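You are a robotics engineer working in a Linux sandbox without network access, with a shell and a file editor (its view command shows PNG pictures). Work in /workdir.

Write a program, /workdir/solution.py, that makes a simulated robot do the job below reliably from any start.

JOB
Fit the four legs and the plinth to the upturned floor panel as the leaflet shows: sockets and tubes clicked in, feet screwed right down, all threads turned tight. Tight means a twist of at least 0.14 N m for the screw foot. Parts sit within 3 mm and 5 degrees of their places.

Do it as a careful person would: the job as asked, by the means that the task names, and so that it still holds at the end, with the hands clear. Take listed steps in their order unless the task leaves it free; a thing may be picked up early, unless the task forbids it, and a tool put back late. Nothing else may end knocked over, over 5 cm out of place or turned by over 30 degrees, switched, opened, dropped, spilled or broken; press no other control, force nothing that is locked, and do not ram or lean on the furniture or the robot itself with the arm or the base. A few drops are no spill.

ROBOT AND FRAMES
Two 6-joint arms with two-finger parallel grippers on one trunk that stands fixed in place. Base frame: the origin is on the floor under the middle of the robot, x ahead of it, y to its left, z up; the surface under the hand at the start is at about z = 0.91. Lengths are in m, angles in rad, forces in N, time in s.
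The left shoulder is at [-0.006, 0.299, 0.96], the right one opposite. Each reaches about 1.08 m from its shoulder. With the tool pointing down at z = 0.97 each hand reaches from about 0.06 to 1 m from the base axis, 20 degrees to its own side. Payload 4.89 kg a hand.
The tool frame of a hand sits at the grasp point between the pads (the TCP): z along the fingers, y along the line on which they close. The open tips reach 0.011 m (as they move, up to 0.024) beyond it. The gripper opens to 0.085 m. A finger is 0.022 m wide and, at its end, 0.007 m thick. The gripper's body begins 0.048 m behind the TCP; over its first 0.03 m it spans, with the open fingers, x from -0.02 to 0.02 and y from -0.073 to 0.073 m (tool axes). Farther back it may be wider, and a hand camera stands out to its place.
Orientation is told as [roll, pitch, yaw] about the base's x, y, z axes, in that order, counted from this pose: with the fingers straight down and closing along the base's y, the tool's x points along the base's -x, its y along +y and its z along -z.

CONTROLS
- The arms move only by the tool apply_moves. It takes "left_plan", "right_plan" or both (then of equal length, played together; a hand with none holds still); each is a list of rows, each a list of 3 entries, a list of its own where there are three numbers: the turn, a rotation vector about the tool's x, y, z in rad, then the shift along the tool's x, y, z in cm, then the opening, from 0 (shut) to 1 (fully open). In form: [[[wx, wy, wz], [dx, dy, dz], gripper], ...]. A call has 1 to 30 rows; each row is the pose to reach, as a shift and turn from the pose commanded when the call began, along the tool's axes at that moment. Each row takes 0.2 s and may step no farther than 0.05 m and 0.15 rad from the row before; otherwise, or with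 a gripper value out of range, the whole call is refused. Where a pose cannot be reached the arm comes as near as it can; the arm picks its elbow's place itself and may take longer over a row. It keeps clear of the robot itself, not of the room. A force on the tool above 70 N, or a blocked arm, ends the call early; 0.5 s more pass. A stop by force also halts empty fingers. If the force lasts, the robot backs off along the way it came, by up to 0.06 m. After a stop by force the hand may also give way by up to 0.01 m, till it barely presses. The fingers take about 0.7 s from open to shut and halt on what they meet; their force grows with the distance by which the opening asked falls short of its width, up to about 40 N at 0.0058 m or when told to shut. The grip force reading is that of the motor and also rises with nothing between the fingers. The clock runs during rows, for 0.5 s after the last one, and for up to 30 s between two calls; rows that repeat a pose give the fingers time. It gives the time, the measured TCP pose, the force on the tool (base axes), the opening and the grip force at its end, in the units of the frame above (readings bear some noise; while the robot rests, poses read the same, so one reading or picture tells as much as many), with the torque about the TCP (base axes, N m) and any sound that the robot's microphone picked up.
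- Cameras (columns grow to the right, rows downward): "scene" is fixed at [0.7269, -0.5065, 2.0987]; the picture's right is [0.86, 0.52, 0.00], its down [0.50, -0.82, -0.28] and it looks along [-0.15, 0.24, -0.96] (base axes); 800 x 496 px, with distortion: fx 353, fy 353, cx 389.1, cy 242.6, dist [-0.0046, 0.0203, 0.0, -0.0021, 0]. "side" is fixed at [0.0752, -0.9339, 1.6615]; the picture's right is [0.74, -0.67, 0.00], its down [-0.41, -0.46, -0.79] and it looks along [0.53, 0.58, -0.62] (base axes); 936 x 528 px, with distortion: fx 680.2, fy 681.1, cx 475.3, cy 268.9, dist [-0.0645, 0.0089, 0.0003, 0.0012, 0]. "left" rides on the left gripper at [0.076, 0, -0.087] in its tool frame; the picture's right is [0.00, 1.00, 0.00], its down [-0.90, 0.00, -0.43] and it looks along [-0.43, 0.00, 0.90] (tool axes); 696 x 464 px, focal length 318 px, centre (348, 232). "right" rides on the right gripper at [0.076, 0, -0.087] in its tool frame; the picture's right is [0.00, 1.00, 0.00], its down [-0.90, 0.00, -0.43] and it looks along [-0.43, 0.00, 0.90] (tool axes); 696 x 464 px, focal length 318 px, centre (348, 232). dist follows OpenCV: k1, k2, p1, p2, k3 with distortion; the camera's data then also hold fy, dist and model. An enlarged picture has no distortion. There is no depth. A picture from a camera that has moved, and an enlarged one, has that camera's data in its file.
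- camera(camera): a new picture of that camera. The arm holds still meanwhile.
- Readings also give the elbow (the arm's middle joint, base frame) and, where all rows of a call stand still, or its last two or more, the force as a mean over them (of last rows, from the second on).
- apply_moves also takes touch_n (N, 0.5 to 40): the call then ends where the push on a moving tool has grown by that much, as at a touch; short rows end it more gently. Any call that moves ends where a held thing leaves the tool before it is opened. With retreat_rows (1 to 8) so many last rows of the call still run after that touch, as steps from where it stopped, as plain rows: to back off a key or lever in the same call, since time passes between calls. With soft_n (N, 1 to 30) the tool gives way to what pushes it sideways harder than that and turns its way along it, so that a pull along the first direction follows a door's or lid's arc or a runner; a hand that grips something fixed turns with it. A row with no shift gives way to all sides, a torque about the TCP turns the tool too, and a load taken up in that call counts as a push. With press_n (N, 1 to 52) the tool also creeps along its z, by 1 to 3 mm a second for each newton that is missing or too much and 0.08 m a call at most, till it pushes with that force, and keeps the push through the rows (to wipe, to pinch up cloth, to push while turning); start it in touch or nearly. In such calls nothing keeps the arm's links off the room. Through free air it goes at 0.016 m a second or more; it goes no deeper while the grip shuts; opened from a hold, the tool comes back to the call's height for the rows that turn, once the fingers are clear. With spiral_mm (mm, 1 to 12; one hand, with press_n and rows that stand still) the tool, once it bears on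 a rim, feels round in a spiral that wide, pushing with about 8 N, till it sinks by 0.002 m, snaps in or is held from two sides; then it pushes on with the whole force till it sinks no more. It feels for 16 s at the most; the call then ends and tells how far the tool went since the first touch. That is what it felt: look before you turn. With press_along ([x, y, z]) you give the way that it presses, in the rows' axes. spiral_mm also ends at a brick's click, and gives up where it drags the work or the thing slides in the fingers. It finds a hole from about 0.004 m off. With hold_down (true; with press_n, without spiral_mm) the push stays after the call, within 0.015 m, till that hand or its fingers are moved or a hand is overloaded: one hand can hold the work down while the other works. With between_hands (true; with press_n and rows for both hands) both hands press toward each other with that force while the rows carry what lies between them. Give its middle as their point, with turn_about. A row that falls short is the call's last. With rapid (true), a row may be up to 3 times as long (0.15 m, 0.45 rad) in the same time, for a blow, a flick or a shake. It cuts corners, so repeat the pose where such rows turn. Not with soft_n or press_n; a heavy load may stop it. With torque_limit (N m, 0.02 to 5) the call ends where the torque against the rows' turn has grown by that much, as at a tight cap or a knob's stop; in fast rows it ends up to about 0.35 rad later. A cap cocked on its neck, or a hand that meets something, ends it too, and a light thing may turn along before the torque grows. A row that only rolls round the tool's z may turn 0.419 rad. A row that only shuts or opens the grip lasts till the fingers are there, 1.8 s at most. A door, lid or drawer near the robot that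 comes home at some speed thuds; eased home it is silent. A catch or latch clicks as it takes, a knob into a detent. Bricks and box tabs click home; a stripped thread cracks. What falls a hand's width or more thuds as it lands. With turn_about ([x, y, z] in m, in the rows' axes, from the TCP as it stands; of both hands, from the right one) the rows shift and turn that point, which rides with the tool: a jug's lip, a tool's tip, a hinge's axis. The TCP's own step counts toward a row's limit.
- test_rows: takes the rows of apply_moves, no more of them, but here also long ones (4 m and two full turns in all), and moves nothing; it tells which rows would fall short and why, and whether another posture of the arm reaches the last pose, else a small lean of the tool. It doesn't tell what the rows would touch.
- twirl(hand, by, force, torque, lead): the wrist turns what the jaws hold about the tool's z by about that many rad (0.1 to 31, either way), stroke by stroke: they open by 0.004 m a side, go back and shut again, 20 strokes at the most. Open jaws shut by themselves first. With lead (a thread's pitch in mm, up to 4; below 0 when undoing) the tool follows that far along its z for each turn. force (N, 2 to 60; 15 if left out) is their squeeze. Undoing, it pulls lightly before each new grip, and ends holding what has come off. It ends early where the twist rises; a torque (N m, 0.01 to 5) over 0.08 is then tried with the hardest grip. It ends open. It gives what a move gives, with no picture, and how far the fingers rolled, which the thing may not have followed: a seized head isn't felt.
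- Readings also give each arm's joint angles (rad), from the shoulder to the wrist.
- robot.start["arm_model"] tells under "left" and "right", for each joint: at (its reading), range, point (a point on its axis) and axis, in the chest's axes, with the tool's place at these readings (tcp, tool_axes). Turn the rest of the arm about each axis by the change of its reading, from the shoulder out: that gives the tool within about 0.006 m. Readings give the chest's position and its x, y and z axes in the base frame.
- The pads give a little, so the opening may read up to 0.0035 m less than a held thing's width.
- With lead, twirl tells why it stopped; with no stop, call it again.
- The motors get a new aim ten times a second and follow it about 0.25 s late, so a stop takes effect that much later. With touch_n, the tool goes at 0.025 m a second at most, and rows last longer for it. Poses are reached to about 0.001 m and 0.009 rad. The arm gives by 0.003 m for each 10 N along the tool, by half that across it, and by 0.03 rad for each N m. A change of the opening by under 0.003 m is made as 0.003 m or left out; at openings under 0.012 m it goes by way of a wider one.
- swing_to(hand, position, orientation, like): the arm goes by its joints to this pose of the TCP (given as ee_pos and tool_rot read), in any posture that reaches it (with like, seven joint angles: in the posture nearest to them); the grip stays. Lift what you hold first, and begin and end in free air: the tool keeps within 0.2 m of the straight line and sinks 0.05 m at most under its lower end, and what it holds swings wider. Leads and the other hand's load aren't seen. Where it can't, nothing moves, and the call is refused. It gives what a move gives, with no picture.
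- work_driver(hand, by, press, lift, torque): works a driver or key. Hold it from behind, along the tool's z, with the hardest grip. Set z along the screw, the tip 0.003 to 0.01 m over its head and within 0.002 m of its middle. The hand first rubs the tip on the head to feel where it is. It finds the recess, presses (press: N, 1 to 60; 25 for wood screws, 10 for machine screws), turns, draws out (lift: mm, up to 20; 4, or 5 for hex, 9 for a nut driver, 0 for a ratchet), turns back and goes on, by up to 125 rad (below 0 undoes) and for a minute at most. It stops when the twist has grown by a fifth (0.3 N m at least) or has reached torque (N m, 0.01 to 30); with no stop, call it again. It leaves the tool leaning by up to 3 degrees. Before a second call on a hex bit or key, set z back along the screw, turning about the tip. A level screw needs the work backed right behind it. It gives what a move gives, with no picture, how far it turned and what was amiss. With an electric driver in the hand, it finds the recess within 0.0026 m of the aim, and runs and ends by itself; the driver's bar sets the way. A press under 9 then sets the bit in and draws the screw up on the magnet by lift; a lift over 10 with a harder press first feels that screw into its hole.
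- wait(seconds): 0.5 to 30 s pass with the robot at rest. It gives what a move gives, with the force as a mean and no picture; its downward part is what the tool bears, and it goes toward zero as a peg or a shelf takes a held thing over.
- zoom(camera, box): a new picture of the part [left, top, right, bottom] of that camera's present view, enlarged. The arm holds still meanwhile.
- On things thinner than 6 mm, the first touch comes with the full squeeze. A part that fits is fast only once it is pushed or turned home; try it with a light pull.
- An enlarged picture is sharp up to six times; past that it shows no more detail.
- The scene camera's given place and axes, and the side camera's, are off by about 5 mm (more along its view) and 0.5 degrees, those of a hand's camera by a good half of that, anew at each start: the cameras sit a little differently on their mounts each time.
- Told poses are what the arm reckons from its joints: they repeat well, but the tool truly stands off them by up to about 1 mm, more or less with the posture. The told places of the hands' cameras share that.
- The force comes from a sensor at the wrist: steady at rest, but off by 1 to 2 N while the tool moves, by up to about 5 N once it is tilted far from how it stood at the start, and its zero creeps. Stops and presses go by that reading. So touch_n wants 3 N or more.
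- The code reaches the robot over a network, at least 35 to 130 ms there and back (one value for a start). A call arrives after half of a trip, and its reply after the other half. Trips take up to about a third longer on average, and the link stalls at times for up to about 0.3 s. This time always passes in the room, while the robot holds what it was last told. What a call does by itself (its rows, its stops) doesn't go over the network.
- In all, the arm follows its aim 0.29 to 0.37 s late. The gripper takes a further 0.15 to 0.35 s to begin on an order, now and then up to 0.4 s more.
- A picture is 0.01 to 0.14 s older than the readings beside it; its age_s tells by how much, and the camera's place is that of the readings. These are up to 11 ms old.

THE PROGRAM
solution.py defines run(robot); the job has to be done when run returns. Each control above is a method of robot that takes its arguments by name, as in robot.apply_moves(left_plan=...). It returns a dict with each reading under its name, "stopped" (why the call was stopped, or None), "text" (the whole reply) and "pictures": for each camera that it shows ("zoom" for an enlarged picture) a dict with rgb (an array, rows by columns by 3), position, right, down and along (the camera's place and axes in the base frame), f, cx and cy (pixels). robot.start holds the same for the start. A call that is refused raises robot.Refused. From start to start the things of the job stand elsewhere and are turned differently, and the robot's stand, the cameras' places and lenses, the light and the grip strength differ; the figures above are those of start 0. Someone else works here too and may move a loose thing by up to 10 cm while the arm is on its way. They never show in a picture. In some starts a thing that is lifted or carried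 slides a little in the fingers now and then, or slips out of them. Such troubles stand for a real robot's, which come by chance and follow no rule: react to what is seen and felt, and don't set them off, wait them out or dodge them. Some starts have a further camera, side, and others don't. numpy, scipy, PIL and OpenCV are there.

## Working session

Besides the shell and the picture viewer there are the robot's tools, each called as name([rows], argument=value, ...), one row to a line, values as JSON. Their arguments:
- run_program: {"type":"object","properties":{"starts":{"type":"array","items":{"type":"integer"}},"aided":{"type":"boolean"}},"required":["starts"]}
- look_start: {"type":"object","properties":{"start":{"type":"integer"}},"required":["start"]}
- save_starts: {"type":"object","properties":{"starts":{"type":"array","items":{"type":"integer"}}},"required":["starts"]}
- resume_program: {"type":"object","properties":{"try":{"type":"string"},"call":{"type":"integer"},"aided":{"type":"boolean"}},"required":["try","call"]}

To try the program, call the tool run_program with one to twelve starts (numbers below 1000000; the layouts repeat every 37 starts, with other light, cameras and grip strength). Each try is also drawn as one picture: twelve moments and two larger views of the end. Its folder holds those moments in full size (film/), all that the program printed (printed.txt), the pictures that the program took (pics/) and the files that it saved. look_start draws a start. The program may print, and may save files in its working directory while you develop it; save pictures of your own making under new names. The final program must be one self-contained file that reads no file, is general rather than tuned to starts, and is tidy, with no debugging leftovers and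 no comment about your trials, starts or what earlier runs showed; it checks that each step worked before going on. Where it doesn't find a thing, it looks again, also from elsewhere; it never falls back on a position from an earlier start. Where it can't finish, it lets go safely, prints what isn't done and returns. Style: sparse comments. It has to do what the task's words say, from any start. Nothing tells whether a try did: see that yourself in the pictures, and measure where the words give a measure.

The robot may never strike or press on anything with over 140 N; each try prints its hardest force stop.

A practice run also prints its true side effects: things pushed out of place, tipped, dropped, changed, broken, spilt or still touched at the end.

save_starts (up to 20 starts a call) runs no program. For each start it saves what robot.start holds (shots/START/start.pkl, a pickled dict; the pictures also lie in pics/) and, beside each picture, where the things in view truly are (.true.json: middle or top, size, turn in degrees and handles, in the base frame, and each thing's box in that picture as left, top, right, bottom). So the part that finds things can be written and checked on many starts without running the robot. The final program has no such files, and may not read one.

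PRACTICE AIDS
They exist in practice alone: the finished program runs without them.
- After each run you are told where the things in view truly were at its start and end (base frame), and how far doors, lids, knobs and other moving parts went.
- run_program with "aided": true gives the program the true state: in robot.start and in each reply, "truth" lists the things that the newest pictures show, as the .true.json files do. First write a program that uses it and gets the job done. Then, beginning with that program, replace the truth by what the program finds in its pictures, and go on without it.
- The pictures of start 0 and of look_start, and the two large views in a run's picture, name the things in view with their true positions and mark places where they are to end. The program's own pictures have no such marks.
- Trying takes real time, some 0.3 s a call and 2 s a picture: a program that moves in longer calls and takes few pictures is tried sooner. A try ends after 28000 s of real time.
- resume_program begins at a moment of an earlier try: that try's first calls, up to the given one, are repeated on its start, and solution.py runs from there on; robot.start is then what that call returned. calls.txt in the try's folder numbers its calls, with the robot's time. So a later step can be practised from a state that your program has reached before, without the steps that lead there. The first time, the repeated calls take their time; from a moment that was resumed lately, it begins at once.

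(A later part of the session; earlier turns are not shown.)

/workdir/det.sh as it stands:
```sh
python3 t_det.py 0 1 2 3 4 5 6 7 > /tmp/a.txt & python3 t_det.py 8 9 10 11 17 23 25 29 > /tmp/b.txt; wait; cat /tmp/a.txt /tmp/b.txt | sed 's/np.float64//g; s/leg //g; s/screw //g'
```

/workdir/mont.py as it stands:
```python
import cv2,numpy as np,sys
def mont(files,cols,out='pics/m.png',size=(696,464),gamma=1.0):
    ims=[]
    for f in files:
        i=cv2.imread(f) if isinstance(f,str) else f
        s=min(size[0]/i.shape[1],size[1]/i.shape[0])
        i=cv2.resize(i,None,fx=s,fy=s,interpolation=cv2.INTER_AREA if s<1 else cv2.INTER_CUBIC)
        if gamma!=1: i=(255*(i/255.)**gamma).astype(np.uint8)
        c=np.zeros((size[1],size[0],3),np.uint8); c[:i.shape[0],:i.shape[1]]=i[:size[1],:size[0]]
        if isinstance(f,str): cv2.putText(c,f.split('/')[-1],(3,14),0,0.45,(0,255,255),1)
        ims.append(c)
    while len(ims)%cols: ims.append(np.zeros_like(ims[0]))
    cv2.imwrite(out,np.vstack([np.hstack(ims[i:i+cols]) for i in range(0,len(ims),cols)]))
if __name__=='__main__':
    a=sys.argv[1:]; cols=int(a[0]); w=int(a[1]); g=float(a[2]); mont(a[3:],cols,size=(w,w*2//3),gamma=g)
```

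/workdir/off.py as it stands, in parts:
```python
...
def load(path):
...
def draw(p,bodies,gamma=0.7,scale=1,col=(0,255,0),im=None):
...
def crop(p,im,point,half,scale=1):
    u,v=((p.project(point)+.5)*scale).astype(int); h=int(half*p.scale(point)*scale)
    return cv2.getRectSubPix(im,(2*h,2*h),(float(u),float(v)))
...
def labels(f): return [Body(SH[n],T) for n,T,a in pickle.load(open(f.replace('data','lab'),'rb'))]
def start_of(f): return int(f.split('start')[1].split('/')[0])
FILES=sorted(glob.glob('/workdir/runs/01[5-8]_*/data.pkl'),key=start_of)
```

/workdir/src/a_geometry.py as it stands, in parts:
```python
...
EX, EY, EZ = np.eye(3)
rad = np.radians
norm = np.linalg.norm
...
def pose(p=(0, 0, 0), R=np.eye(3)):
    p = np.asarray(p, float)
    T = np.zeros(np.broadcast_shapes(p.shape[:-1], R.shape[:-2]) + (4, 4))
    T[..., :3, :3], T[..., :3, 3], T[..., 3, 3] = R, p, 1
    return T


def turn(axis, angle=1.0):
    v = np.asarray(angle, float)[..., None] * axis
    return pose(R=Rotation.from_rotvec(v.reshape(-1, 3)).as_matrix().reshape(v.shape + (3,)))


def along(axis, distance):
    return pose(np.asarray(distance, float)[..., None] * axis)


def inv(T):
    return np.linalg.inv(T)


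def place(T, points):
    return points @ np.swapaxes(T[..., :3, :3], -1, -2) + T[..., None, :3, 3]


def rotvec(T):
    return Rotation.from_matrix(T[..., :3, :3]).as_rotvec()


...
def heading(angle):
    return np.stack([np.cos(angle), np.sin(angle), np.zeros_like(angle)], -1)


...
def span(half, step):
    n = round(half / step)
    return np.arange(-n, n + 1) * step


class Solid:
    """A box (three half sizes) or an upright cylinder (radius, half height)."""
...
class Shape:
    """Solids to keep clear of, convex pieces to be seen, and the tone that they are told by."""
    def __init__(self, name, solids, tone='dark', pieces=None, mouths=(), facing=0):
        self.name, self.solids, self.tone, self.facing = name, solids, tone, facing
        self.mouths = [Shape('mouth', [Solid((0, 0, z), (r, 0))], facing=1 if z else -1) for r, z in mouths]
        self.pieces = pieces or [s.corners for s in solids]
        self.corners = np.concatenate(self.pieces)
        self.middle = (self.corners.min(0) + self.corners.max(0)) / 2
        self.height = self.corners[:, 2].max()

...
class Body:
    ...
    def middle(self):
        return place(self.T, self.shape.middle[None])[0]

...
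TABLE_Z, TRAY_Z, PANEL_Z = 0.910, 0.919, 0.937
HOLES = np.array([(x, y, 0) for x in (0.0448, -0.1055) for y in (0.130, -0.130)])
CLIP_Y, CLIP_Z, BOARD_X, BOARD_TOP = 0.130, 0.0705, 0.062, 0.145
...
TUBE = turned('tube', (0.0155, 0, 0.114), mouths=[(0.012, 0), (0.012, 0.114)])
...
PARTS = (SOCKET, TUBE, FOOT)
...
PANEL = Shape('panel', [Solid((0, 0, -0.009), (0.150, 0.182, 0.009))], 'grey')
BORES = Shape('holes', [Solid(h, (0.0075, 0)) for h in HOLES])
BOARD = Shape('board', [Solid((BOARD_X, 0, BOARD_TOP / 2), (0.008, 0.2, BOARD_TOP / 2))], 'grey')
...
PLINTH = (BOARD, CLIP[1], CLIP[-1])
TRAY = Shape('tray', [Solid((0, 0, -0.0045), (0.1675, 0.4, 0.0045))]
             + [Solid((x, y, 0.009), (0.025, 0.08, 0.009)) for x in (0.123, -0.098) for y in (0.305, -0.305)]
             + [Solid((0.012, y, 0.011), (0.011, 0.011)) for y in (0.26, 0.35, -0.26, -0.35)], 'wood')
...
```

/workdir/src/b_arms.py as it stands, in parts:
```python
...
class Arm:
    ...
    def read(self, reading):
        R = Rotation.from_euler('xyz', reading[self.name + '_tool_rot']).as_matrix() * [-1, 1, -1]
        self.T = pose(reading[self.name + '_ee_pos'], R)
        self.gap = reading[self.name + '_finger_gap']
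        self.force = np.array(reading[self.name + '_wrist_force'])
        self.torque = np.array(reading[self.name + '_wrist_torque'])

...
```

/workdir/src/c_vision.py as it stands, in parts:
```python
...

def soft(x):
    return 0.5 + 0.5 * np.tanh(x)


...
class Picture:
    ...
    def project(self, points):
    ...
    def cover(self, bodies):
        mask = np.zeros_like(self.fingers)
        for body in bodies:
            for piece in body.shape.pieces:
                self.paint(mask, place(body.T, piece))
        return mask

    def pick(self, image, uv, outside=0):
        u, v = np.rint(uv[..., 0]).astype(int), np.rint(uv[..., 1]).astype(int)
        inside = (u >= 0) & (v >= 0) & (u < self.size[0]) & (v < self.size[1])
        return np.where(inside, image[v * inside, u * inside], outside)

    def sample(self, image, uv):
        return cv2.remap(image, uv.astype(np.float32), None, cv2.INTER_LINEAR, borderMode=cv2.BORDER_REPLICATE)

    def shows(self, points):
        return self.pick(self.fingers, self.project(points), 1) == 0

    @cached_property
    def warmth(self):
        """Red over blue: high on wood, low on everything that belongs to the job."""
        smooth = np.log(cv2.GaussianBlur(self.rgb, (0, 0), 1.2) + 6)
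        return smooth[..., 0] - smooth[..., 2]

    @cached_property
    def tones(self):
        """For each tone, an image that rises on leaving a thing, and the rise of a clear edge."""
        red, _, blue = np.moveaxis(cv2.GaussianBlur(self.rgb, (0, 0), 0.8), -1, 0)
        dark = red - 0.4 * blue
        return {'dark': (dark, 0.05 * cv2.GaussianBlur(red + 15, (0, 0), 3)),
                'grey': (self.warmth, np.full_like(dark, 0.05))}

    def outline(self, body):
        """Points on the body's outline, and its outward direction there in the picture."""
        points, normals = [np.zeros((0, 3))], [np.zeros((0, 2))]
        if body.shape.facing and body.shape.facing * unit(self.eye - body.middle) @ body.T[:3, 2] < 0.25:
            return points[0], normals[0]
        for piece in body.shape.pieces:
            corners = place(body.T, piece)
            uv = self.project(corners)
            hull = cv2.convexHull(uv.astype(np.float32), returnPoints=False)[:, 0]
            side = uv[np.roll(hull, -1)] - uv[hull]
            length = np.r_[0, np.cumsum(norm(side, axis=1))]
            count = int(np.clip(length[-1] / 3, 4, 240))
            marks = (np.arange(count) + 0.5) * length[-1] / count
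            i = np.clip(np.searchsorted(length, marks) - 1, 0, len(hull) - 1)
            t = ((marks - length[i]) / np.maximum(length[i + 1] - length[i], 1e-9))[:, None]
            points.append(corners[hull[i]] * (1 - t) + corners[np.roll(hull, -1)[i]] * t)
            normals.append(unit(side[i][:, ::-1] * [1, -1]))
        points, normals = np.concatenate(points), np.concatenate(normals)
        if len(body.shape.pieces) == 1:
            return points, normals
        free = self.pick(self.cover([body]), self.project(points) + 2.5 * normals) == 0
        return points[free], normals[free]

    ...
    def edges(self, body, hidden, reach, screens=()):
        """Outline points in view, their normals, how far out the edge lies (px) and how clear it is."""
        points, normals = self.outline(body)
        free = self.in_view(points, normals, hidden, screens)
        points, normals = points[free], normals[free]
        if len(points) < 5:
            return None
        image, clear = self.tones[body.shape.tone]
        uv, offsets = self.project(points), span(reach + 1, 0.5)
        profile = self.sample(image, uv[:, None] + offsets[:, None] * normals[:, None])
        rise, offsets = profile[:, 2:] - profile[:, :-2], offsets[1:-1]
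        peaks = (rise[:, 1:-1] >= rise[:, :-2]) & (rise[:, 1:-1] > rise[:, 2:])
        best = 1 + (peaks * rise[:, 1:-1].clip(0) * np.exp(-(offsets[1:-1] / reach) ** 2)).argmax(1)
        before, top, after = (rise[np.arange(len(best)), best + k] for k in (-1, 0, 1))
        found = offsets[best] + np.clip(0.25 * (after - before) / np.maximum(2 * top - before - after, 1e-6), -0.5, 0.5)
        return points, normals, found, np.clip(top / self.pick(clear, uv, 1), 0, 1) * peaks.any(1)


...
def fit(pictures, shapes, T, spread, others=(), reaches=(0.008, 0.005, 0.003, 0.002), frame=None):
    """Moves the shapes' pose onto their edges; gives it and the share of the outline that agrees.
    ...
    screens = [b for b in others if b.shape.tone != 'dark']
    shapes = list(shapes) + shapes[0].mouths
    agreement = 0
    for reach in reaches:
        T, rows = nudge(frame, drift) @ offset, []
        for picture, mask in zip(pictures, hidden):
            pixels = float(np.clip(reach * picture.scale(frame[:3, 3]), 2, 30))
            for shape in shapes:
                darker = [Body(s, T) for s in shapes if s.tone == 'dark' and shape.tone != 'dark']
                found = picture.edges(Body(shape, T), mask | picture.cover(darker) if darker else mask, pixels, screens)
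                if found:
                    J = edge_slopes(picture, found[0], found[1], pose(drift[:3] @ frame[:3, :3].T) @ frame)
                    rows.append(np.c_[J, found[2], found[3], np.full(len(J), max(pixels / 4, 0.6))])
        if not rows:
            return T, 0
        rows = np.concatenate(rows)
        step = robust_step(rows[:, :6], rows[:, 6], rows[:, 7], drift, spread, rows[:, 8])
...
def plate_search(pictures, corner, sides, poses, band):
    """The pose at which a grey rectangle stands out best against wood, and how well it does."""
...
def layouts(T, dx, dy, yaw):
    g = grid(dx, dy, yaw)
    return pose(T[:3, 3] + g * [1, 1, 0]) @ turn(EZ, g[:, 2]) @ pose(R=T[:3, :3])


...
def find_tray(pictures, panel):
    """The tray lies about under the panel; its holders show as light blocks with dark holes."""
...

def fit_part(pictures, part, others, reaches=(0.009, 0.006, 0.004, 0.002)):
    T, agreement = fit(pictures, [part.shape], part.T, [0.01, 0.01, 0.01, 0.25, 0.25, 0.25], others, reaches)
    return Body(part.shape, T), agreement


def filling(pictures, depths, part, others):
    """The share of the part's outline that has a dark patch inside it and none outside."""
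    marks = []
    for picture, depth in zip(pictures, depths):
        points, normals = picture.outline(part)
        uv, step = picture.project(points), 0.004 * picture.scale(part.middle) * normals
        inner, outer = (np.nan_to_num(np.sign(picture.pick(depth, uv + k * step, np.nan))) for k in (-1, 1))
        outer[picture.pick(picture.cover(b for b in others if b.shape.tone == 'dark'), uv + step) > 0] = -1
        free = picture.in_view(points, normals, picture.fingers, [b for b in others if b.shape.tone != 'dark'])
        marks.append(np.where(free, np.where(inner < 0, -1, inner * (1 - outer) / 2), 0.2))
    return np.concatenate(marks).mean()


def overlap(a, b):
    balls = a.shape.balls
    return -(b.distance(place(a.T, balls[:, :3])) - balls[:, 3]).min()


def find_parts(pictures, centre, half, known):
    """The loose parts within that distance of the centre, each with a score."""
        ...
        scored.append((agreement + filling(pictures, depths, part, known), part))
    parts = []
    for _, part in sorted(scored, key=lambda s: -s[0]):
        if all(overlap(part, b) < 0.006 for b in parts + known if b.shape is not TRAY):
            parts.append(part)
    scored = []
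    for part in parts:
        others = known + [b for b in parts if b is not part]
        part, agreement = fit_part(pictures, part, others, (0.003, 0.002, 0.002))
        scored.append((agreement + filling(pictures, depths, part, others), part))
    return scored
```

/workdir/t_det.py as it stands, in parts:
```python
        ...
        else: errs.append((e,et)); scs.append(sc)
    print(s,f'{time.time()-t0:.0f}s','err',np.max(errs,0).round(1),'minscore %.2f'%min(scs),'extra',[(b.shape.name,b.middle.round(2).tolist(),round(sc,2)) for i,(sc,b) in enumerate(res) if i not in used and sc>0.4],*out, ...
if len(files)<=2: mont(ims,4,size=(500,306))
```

```bash
cd /workdir && cat > t_tmp.py <<'EOF'
from off import *
ims=[]
for s,c in ((3,(.705,-.301)),(5,(.683,-.409)),(9,(.605,.166))):
    f=[f for f in FILES if start_of(f)==s][0]; d=load(f)
    b=min(labels(f),key=lambda b:norm(b.middle[:2]-c))
    pics=[p for p in d['pics'] if p.tag==('side_left' if b.middle[1]>d['panel'][1,3] else 'side_right')]
    for p in pics[1:3]:
        ims.append(crop(p,draw(p,[b],scale=3,gamma=.55),b.middle,.08,3))
        light=np.log(cv2.GaussianBlur(p.rgb.mean(2),(0,0),1)+5)
        for t in (p.tones['dark'][0],light+6*p.warmth):
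            c2=crop(p,t.astype(np.float32),b.middle,.08); lo,hi=np.percentile(c2,[1,99])
            ims.append(cv2.cvtColor(np.clip((c2-lo)/(hi-lo)*255,0,255).astype(np.uint8),8))
mont(ims,6,size=(300,300))
EOF
python3 t_tmp.py
```

```text
(no output)
```

View /workdir/pics/m.png

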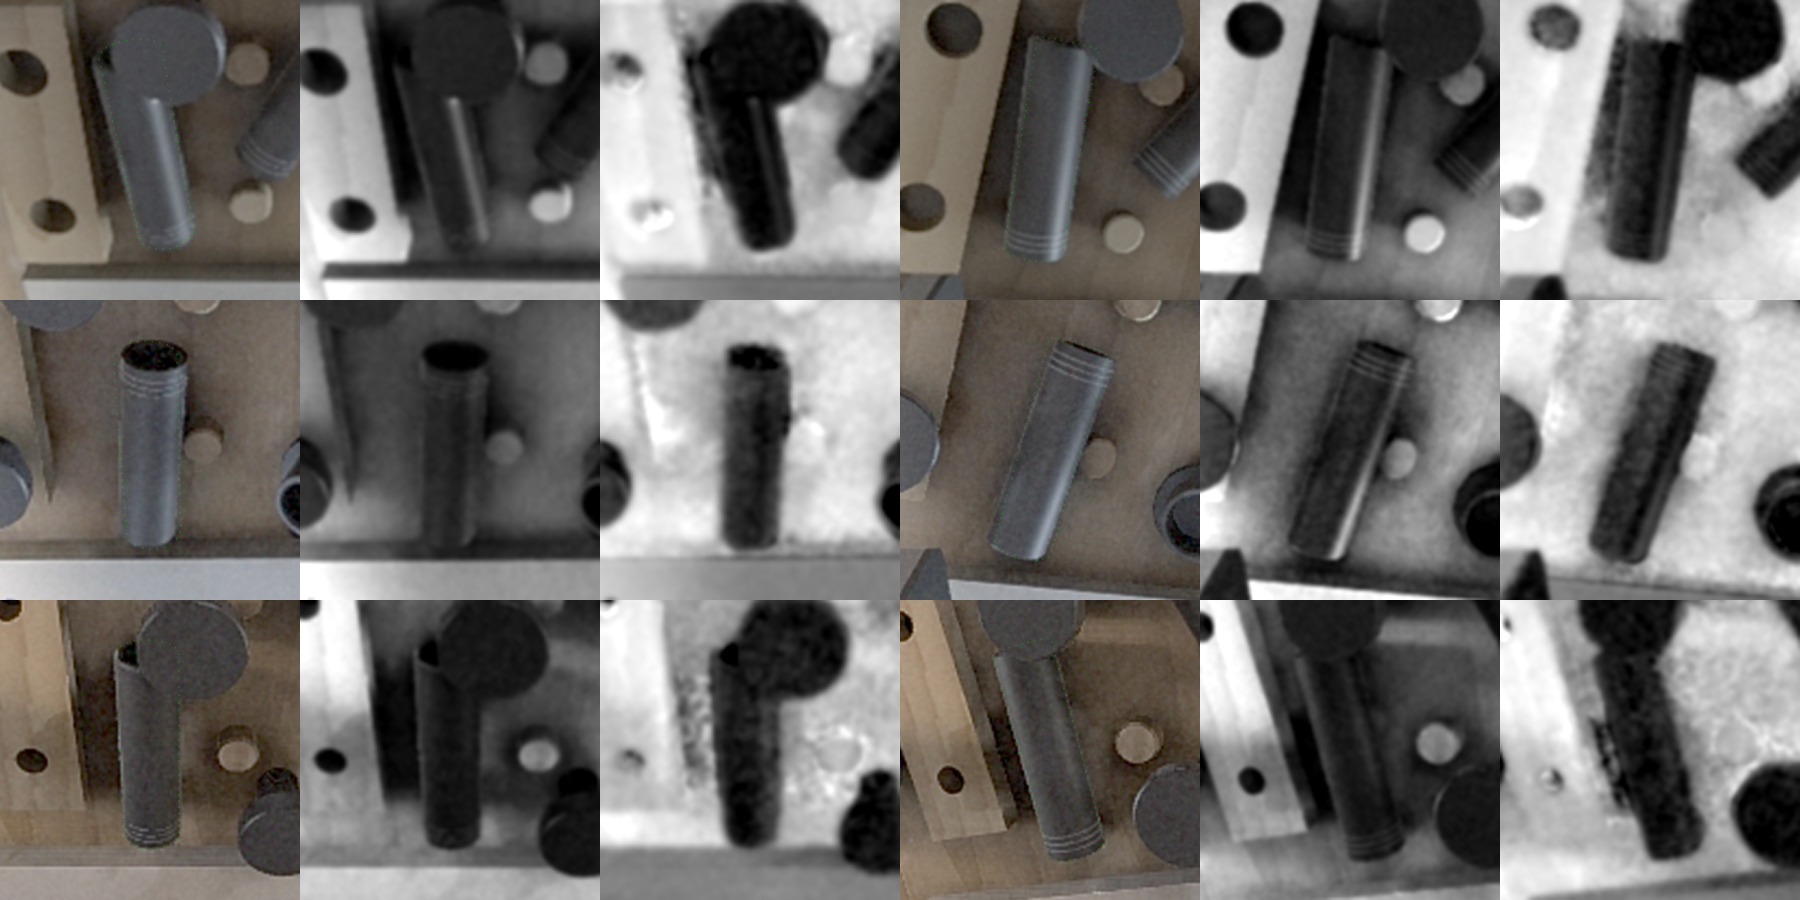

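```bash
cd /workdir && python3 - <<'EOF'
s=open('src/c_vision.py').read()
a=s.index("        red, _, blue = np.moveaxis"); b=s.index("    def outline(self")
s=s[:a]+'''        light = cv2.GaussianBlur(self.rgb.mean(2), (0, 0), 0.8)
        even = np.ones_like(light)
        return {'hole': (light, 0.08 * cv2.GaussianBlur(light + 15, (0, 0), 3)),
                'dark': (np.log(light + OFF) + K * self.warmth, CLR * even),
                'grey': (self.warmth, 0.05 * even)}

'''+s[b:]
s=s.replace("def soft(x):\n    return 0.5 + 0.5 * np.tanh(x)\n","OFF, K, CLR = 15, 4, 0.2\n")
open('src/c_vision.py','w').write(s)
s=open('src/a_geometry.py').read()
s=s.replace("Shape('mouth', [Solid((0, 0, z), (r, 0))], facing","Shape('mouth', [Solid((0, 0, z), (r, 0))], 'hole', facing")
s=s.replace("for h in HOLES])","for h in HOLES], 'hole')")
open('src/a_geometry.py','w').write(s)
s=open('src/c_vision.py').read()
s=s.replace("if s.tone == 'dark' and shape.tone != 'dark']","if s.tone == 'dark' and shape.tone == 'grey']")
open('src/c_vision.py','w').write(s)
EOF
cat > t_tone.py <<'EOF'
import off,sys
from off import *
V=eval(sys.argv[1]); R={v:[] for v in V}
for f in FILES:
    d=load(f); lab=labels(f); tray=Body(TRAY,find_tray([p for p in d['pics'] if p.tag.startswith('side')],d['panel']))
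    for v in V:
        off.OFF,off.K,off.CLR=v; rng=np.random.default_rng(start_of(f))
        for p in d['pics']: p.__dict__.pop('tones',None)
        for b in lab:
            pics=[p for p in d['pics'] if p.tag==('side_left' if b.middle[1]>d['panel'][1,3] else 'side_right')]
            T=pose(b.middle+rng.normal(0,.003,3))@turn(rng.normal(0,.08,3))@pose(-b.middle)@b.T
            r,a=fit_part(pics,Body(b.shape,T),[tray,Body(PANEL,d['panel'])]+[o for o in lab if o is not b and norm(o.middle-b.middle)<.15])
            R[v].append((PARTS.index(b.shape),norm(r.middle-b.middle)*1e3,np.degrees(np.arccos(min(1,r.T[:3,2]@b.T[:3,2]))),a))
for v in V:
    r=np.array(R[v]); print(v,*[f"| {np.percentile(r[r[:,0]==k,1],[50,90,100]).round(1)} {np.percentile(r[r[:,0]==k,2],[50,90,100]).round(1)} a{np.percentile(r[r[:,0]==k,3],[0,50]).round(2)}" for k in range(3)])
EOF
python3 t_tone.py "[(15,2,.12),(15,3,.16),(15,4,.2)]" > /tmp/a.txt & python3 t_tone.py "[(5,6,.3),(40,3,.14),(40,1.5,.08)]" > /tmp/b.txt; wait; cat /tmp/a.txt /tmp/b.txt
```

```text
(15, 2, 0.12) | [0.9 1.7 3.4] [1.1 3.5 8.5] a[0.53 0.78] | [1.  2.1 6.8] [0.9 3.4 8.8] a[0.32 0.74] | [1.  2.  3.2] [1.7 5.8 9.1] a[0.65 0.78]
(15, 3, 0.16) | [0.9 1.7 3.1] [1.3 3.3 7.8] a[0.56 0.77] | [1.2 2.3 7.3] [1.1 3.2 8.9] a[0.36 0.74] | [1.3 2.5 3.6] [ 2.3  6.8 10. ] a[0.55 0.76]
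(15, 4, 0.2) | [1.  1.7 3.7] [1.3 3.1 7.7] a[0.56 0.76] | [1.1 2.5 6.8] [1.  3.4 7.9] a[0.35 0.73] | [1.6 3.  4.2] [ 2.6  7.4 11.2] a[0.48 0.73]
(5, 6, 0.3) | [1.1 1.8 3.7] [1.3 3.3 6.8] a[0.58 0.76] | [1.4 2.6 6.4] [1.4 3.4 8.5] a[0.36 0.72] | [2.  3.3 4.5] [ 2.8  6.8 12.3] a[0.51 0.7 ]
(40, 3, 0.14) | [1.  1.7 3.5] [1.4 2.9 7. ] a[0.59 0.77] | [1.1 2.6 6.7] [1.3 3.3 8.6] a[0.37 0.7 ] | [1.5 2.8 4.4] [ 2.7  7.3 10.8] a[0.48 0.72]
(40, 1.5, 0.08) | [0.8 1.6 3.2] [1.  3.2 8.1] a[0.54 0.78] | [0.9 2.4 7.8] [1.  3.2 8.8] a[0.37 0.75] | [0.9 2.1 3. ] [1.8 5.9 8.5] a[0.66 0.78]
```

```bash
cd /workdir && python3 - <<'EOF'
s=open('src/c_vision.py').read()
a=s.index("    @cached_property\n    def tones"); b=s.index("    def outline(self")
s=s[:a]+'''    @cached_property
    def light(self):
        return np.log(cv2.GaussianBlur(self.rgb.mean(2), (0, 0), 0.8) + 40)

'''+s[b:]
s=s.replace("OFF, K, CLR = 15, 4, 0.2\n","""# How a thing's edge shows on the way out: weights of brightening, darkening and warming.
TONES = {'hole': (14, -14, 0), 'dark': (13, 6, 20), 'grey': (0, 0, 20)}
""")
a=s.index("        image, clear = self.tones"); b=s.index("        peaks = (rise")
s=s[:a]+'''        offsets = span(reach + 1, 0.5)
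        across = self.project(points)[:, None] + offsets[:, None] * normals[:, None]
        light, warmth = (p[:, 2:] - p[:, :-2] for p in (self.sample(self.light, across), self.sample(self.warmth, across)))
        brighter, darker, warmer = TONES[body.shape.tone]
        rise, offsets = np.where(light > 0, brighter, -darker) * light + warmer * warmth, offsets[1:-1]
'''+s[b:]
s=s.replace("np.clip(top / self.pick(clear, uv, 1), 0, 1) * peaks.any(1)","np.clip(top, 0, 1) * peaks.any(1)")
open('src/c_vision.py','w').write(s)
s=open('t_tone.py').read()
s=s.replace("off.OFF,off.K,off.CLR=v","TONES['dark']=v").replace("            R[v].append","            if v==V[0] and norm(r.middle-b.middle)>.004: print(start_of(f),b.shape.name,b.middle.round(3),((r.middle-b.middle)*1e3).round(1),round(a,2))\n            R[v].append")
open('t_tone.py','w').write(s)
EOF
python3 t_tone.py "[(13,6,20),(13,0,20),(13,13,20)]" > /tmp/a.txt & python3 t_tone.py "[(10,10,30),(10,5,10),(7,7,20)]" > /tmp/b.txt; wait; cat /tmp/a.txt /tmp/b.txt
```

```text
29 tube [ 0.601 -0.278  0.976] [ 0.9 -6.4  1.6] 0.41
(13, 6, 20) | [0.9 1.4 3. ] [1.1 2.6 6. ] a[0.68 0.82] | [0.9 1.7 6.7] [1.1 2.7 8.3] a[0.41 0.78] | [0.9 2.2 3. ] [1.9 6.  9.8] a[0.67 0.81]
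(13, 0, 20) | [0.9 1.4 2.5] [1.1 2.7 6.7] a[0.64 0.81] | [1.  1.7 7.1] [1.2 3.2 8.2] a[0.4  0.76] | [0.9 2.  2.6] [2.  5.8 7.4] a[0.69 0.8 ]
(13, 13, 20) | [0.9 1.5 2.7] [1.1 2.6 6.1] a[0.72 0.82] | [1.  1.7 6.5] [1.1 2.7 8. ] a[0.45 0.79] | [0.9 2.1 2.7] [1.9 6.1 8.1] a[0.69 0.81]
29 tube [ 0.601 -0.278  0.976] [ 1.7 -5.2  1.6] 0.39
(10, 10, 30) | [1.1 1.8 2.9] [1.4 2.6 6.4] a[0.66 0.8 ] | [1.2 2.2 5.7] [1.4 2.7 8.8] a[0.39 0.74] | [1.6 2.8 3.9] [ 3.3  7.3 10.2] a[0.57 0.74]
(10, 5, 10) | [0.9 1.4 2.2] [1.1 2.8 6.4] a[0.66 0.81] | [0.9 1.7 6.3] [1.  2.9 7.6] a[0.37 0.77] | [0.8 1.8 2.8] [1.4 5.2 9.3] a[0.7  0.82]
(7, 7, 20) | [1.1 1.8 2.8] [1.3 2.6 6.4] a[0.66 0.8 ] | [1.2 2.2 6.5] [1.1 2.9 7.8] a[0.37 0.73] | [1.5 2.8 3.8] [ 2.9  7.2 10.4] a[0.58 0.74]
```

```bash
cd /workdir && sed -i "s/'dark': (13, 6, 20)/'dark': (13, 8, 16)/" src/c_vision.py && sed -i 's/and sc>0.4\]/and sc>0.8]/' t_det.py && bash det.sh
```

```text
0 21s err [2.3 1.7] minscore 1.46 extra [('tube', [0.77, 0.53, 0.92], (0.98))]
1 16s err [2.  2.3] minscore 1.48 extra []
2 14s err [3.4 4.5] minscore 1.47 extra []
3 16s err [3.5 4.1] minscore 1.34 extra []
4 14s err [3.3 5.2] minscore 1.51 extra [] foot[0.705, -0.309, 0.945] tilt0 -> foot e2.7 tilt7 sc1.63
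5 17s err [2.2 5.5] minscore 1.48 extra [] tube[0.683, -0.409, 0.935] tilt90 -> tube e14.8 tilt90 sc1.38
6 17s err [1.9 3. ] minscore 1.61 extra [('tube', [0.43, 0.27, 0.92], (0.87))]
7 12s err [2.5 2.8] minscore 1.40 extra [] foot[0.711, 0.16, 0.945] tilt0 -> foot e3.6 tilt8 sc1.58
8 18s err [2.5 2. ] minscore 0.98 extra []
9 16s err [2.5 3.2] minscore 1.51 extra []
10 16s err [2.9 2.8] minscore 1.37 extra [('tube', [0.88, 0.57, 0.92], (0.9))]
11 16s err [2.5 5.8] minscore 1.56 extra []
17 12s err [2.1 2.3] minscore 1.50 extra []
23 20s err [3.1 2.9] minscore 1.43 extra [('tube', [0.53, -0.76, 0.92], (0.92))]
25 12s err [2.  5.3] minscore 1.54 extra []
29 17s err [2.8 3.2] minscore 1.48 extra [('tube', [0.83, 0.58, 0.92], (0.98))]
```

```bash
cd /workdir && cat > t_tmp.py <<'EOF'
from off import *
import json
S=np.arange(0,.1141,.0005); rows=[]; kinds=[]
for f in FILES:
    d=load(f)
    for b in labels(f):
        if b.shape is not TUBE: continue
        pr=[]
        for p in [p for p in d['pics'] if p.tag==('side_left' if b.middle[1]>d['panel'][1,3] else 'side_right')]:
            e=place(inv(b.T),p.eye[None])[0]; az=np.arctan2(e[1],e[0])+span(.7,.1)
            pts=place(b.T,(heading(az)[:,None]*.0155+S[:,None]*EZ).reshape(-1,3))
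            v=p.sample(np.log(p.rgb.mean(2)+10),p.project(pts).reshape(len(az),-1,2)).mean(0); pr.append(v-np.median(v))
        rows.append(np.mean(pr,0)); kinds.append((start_of(f),abs(b.T[2,2])>.9, b.T[2,2]))
rows=np.array(rows); st=np.array([k[1] for k in kinds]); o=np.argsort(st,kind='stable')
im=np.clip(128+rows[o]*300,0,255).astype(np.uint8); cv2.imwrite('pics/m.png',cv2.resize(im,None,fx=5,fy=10,interpolation=0))
ly=rows[~st]; hp=ly-cv2.blur(ly,(11,1)); fl=np.abs(hp[:,8:40]).sum(1)>np.abs(hp[:,-40:-8]).sum(1)
m=np.where(fl[:,None],ly,ly[:,::-1]).mean(0); print(np.c_[S*1e3,m][:50].round(2).tolist()); print([k for k in kinds if k[1]])
EOF
python3 t_tmp.py | sed 's/np.float64//g; s/np.True_, //g'
```

```text
[[0.0, 0.0], [0.5, 0.01], [1.0, -0.0], [1.5, -0.02], [2.0, -0.02], [2.5, -0.02], [3.0, -0.02], [3.5, 0.0], [4.0, 0.04], [4.5, 0.12], [5.0, 0.23], [5.5, 0.31], [6.0, 0.3], [6.5, 0.21], [7.0, 0.1], [7.5, 0.05], [8.0, 0.05], [8.5, 0.12], [9.0, 0.23], [9.5, 0.31], [10.0, 0.3], [10.5, 0.21], [11.0, 0.11], [11.5, 0.05], [12.0, 0.06], [12.5, 0.13], [13.0, 0.24], [13.5, 0.32], [14.0, 0.31], [14.5, 0.22], [15.0, 0.11], [15.5, 0.04], [16.0, 0.01], [16.5, -0.01], [17.0, -0.01], [17.5, -0.01], [18.0, -0.01], [18.5, -0.01], [19.0, -0.01], [19.5, -0.01], [20.0, -0.01], [20.5, -0.01], [21.0, -0.01], [21.5, -0.01], [22.0, -0.01], [22.5, -0.01], [23.0, -0.01], [23.5, -0.01], [24.0, -0.01], [24.5, -0.01]]
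[(2, (0.999999999996956)), (4, (0.9999999999988212)), (6, (0.9999999999996623)), (7, (0.9999999999996104)), (9, (0.9999999999978888)), (17, (0.9999999999990796)), (17, (0.9999999999990918)), (25, (0.9999999999972209)), (29, (0.9999999999997768))]
```

View /workdir/pics/m.png

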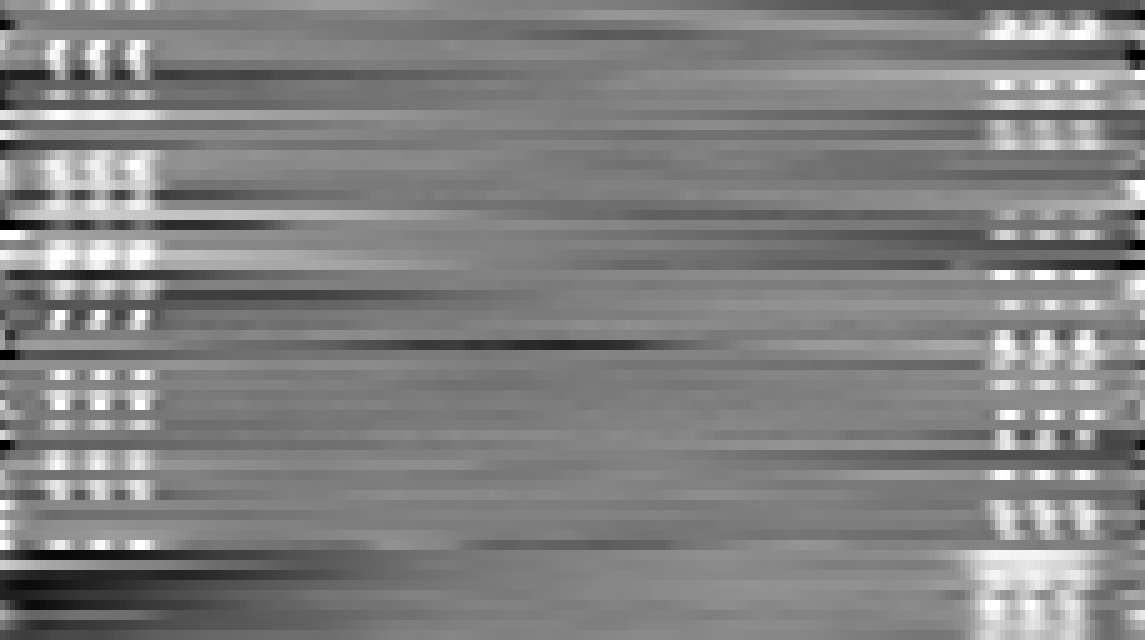

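```bash
cd /workdir && python3 - <<'EOF'
s=open('src/c_vision.py').read()
s=s.replace('''def fit_part(pictures, part, others, reaches=(0.009, 0.006, 0.004, 0.002)):
    T, agreement = fit(pictures, [part.shape], part.T, [0.01, 0.01, 0.01, 0.25, 0.25, 0.25], others, reaches)
    return Body(part.shape, T), agreement
''','''def fit_part(pictures, part, others, reaches=(0.009, 0.006, 0.004, 0.002)):
    T, agreement = fit(pictures, [part.shape], part.T, [0.01, 0.01, 0.01, 0.25, 0.25, 0.25], others, reaches)
    return Body(part.shape, T), agreement


def by_rings(pictures, tube, others=()):
    """The tube turned and slid so that its three light rings are at the top end, and how clear they are."""
    marks = np.arange(-0.02, 0.134, 0.0005)
    response = np.zeros(len(marks))
    for picture in pictures:
        eye = place(inv(tube.T), picture.eye[None])[0]
        around = 0.0155 * heading(np.arctan2(eye[1], eye[0]) + span(0.7, 0.1))
        uv = picture.project(place(tube.T, around[:, None] + marks[:, None] * EZ))
        seen = picture.pick(picture.fingers | picture.cover(b for b in others if b.shape.tone == 'dark'), uv, 1) == 0
        light = picture.sample(np.log(picture.rgb.mean(2) + 10), uv)
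        profile = np.where(seen.sum(0) > 4, (light * seen).sum(0) / seen.sum(0).clip(1), np.nan)
        rings, gaps, beside = ([np.roll(profile, k) for k in ks] for ks in ((-8, 0, 8), (-4, 4), (-13, 13)))
        contrast = np.nan_to_num(np.min(rings, 0) - (np.mean(gaps, 0) + np.max(beside, 0)) / 2).clip(0, 0.25)
        response += np.max([np.roll(contrast, k) - 0.005 * abs(k) for k in range(-3, 4)], 0) / len(pictures)
    near_end = np.abs(np.abs(marks - tube.shape.middle[2]) - 0.0473) < 0.022
    best = (response * near_end).argmax()
    flip = turn(EX, np.pi * (marks[best] < tube.shape.middle[2]))
    return Body(TUBE, tube.T @ along(EZ, marks[best]) @ flip @ along(EZ, 0.0097 - TUBE.height)), response[best]
''')
s=s.replace('''        part, agreement = fit_part(pictures, part, others, (0.003, 0.002, 0.002))
        scored.append((agreement + filling(pictures, depths, part, others), part))
''','''        ringed, clear = by_rings(pictures, part, others) if part.shape is TUBE else (part, 1)
        part, agreement = fit_part(pictures, ringed if clear > 0.03 else part, others, (0.003, 0.002, 0.002))
        scored.append((agreement + filling(pictures, depths, part, others) - 0.4 * (clear < 0.03), part))
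''')
s+='''

def fit_plinth(pictures, T, others, spread=(0.01, 0.01, 0.005, 0.01, 0.02, 0.05), reaches=(0.012, 0.008, 0.005, 0.003, 0.002)):
    return fit(pictures, PLINTH, T, spread, others, reaches)


def find_plinth(pictures, near, reach, others):
    """The upright plinth near that pose, whichever way it faces, and how well it agrees."""
    corner, sides = -0.2 * EY, (0.4 * EY, BOARD_TOP * EZ)
    board, _ = plate_search(pictures, corner, sides, layouts(near, span(reach, 0.015), span(reach, 0.02), span(0.45, 0.075)), 0.02)
    board, _ = plate_search(pictures, corner, sides, layouts(board, span(0.016, 0.004), span(0.02, 0.005), span(0.08, 0.02)), 0.01)
    board = fit(pictures, [BOARD], board @ along(EX, -BOARD_X), (0.01, 0.01, 0.005, 0.01, 0.01, 0.05), others)[0] @ along(EX, BOARD_X)
    ways = [board @ turn(EZ, angle) @ along(EX, -BOARD_X) for angle in (0, np.pi)]
    clips = [fit(pictures, PLINTH[1:], T, np.full(6, 0.002), others + [Body(BOARD, T)], (0.003, 0.002))[1] for T in ways]
    T, agreement = fit_plinth(pictures, ways[np.argmax(clips)], others, reaches=(0.004, 0.003, 0.002))
    return T, min(agreement, max(clips)), clips
'''
open('src/c_vision.py','w').write(s)
EOF
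cat > t_pl.py <<'EOF'
from off import *
ims=[]
for f in FILES:
    d=load(f); t0=time.time()
    pics=[p for p in d['pics'] if p.arm and (p.tag=='plinth' or p.tag=='panel')]
    pl=[t for t in d['truth'] if t['name']=='plinth board'][0]; PT=pose(pl['centre'][:2]+[pl['centre'][2]-.0725])@turn(EZ,rad(pl['yaw']+90))@along(EX,-.0285)
    pics=[p for p in d['pics'] if p.tag=='plinth']+[p for p in d['pics'] if p.tag=='panel' and p.arm][1::4]
    T,a,c=find_plinth(pics,pose(d['panel'][:3,3]*[1,1,0]+[.3,0,TRAY_Z]),.22,[Body(PANEL,d['panel'])]+labels(f))
    e=inv(PT)@T; print(start_of(f),(e[:3,3]*1e3).round(1),np.degrees(rotvec(e)).round(1),round(a,2),np.round(c,2),'%.1fs'%(time.time()-t0))
    if start_of(f) in (0,3,7,11):
        for p in pics[:4]: ims.append(draw(p,[Body(s,T) for s in PLINTH]))
mont(ims,4,size=(500,333))
EOF
python3 t_pl.py
```

```text
0 [ 0.2  0.4 -1. ] [0.1 0.2 0.4] 0.63 [0.63 0.06] 0.5s
1 [ 0.9  1.2 -0.5] [0.  0.1 0.1] 0.63 [0.63 0.05] 0.4s
2 [-0.8  0.3 -0.3] [ 0.   0.4 -0.2] 0.61 [0.61 0.06] 0.4s
3 [1.9 0.4 0.5] [-0.  -0.2 -0.6] 0.36 [0.15 0.36] 0.4s
4 [-1.5 -0.7  0.6] [ 0.   0.6 -0.1] 0.57 [0.57 0.05] 0.4s
5 [-0.7 -0.8 -0.3] [-0.1  0.4  0.3] 0.62 [0.62 0.04] 0.4s
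6 [ 0.8  1.5 -0.3] [ 0.  -0.7 -0. ] 0.41 [0.11 0.41] 0.4s
7 [ 3.4 -4.2 -0.2] [ 0.6 -0.8 -0.1] 0.31 [0.14 0.31] 0.4s
8 [ 3.3 -1.2 -1.4] [-0.3 -0.8 -0. ] 0.32 [0.12 0.32] 0.4s
9 [ 0.6  0.1 -0. ] [0.1 0.1 0. ] 0.68 [0.68 0.07] 0.4s
10 [-1.2 -0.2  0.1] [-0.2  0.1 -0.1] 0.43 [0.16 0.43] 0.4s
11 [ 1.3  0.1 -0.4] [-0.1 -0.1 -0. ] 0.65 [0.7  0.06] 0.4s
17 [ 0.2 -1.8 -0.2] [-0.1  0.1  0. ] 0.69 [0.73 0.06] 0.4s
23 [-0.1  0.3  0.4] [-0.2  0.2 -0.1] 0.58 [0.58 0.04] 0.4s
25 [-0.4 -1.8  0.2] [-0.2 -0.   0.1] 0.41 [0.15 0.41] 0.4s
29 [ 0.6 -2.2 -0.3] [-0.3 -0.  -0.6] 0.64 [0.66 0.06] 0.4s
```

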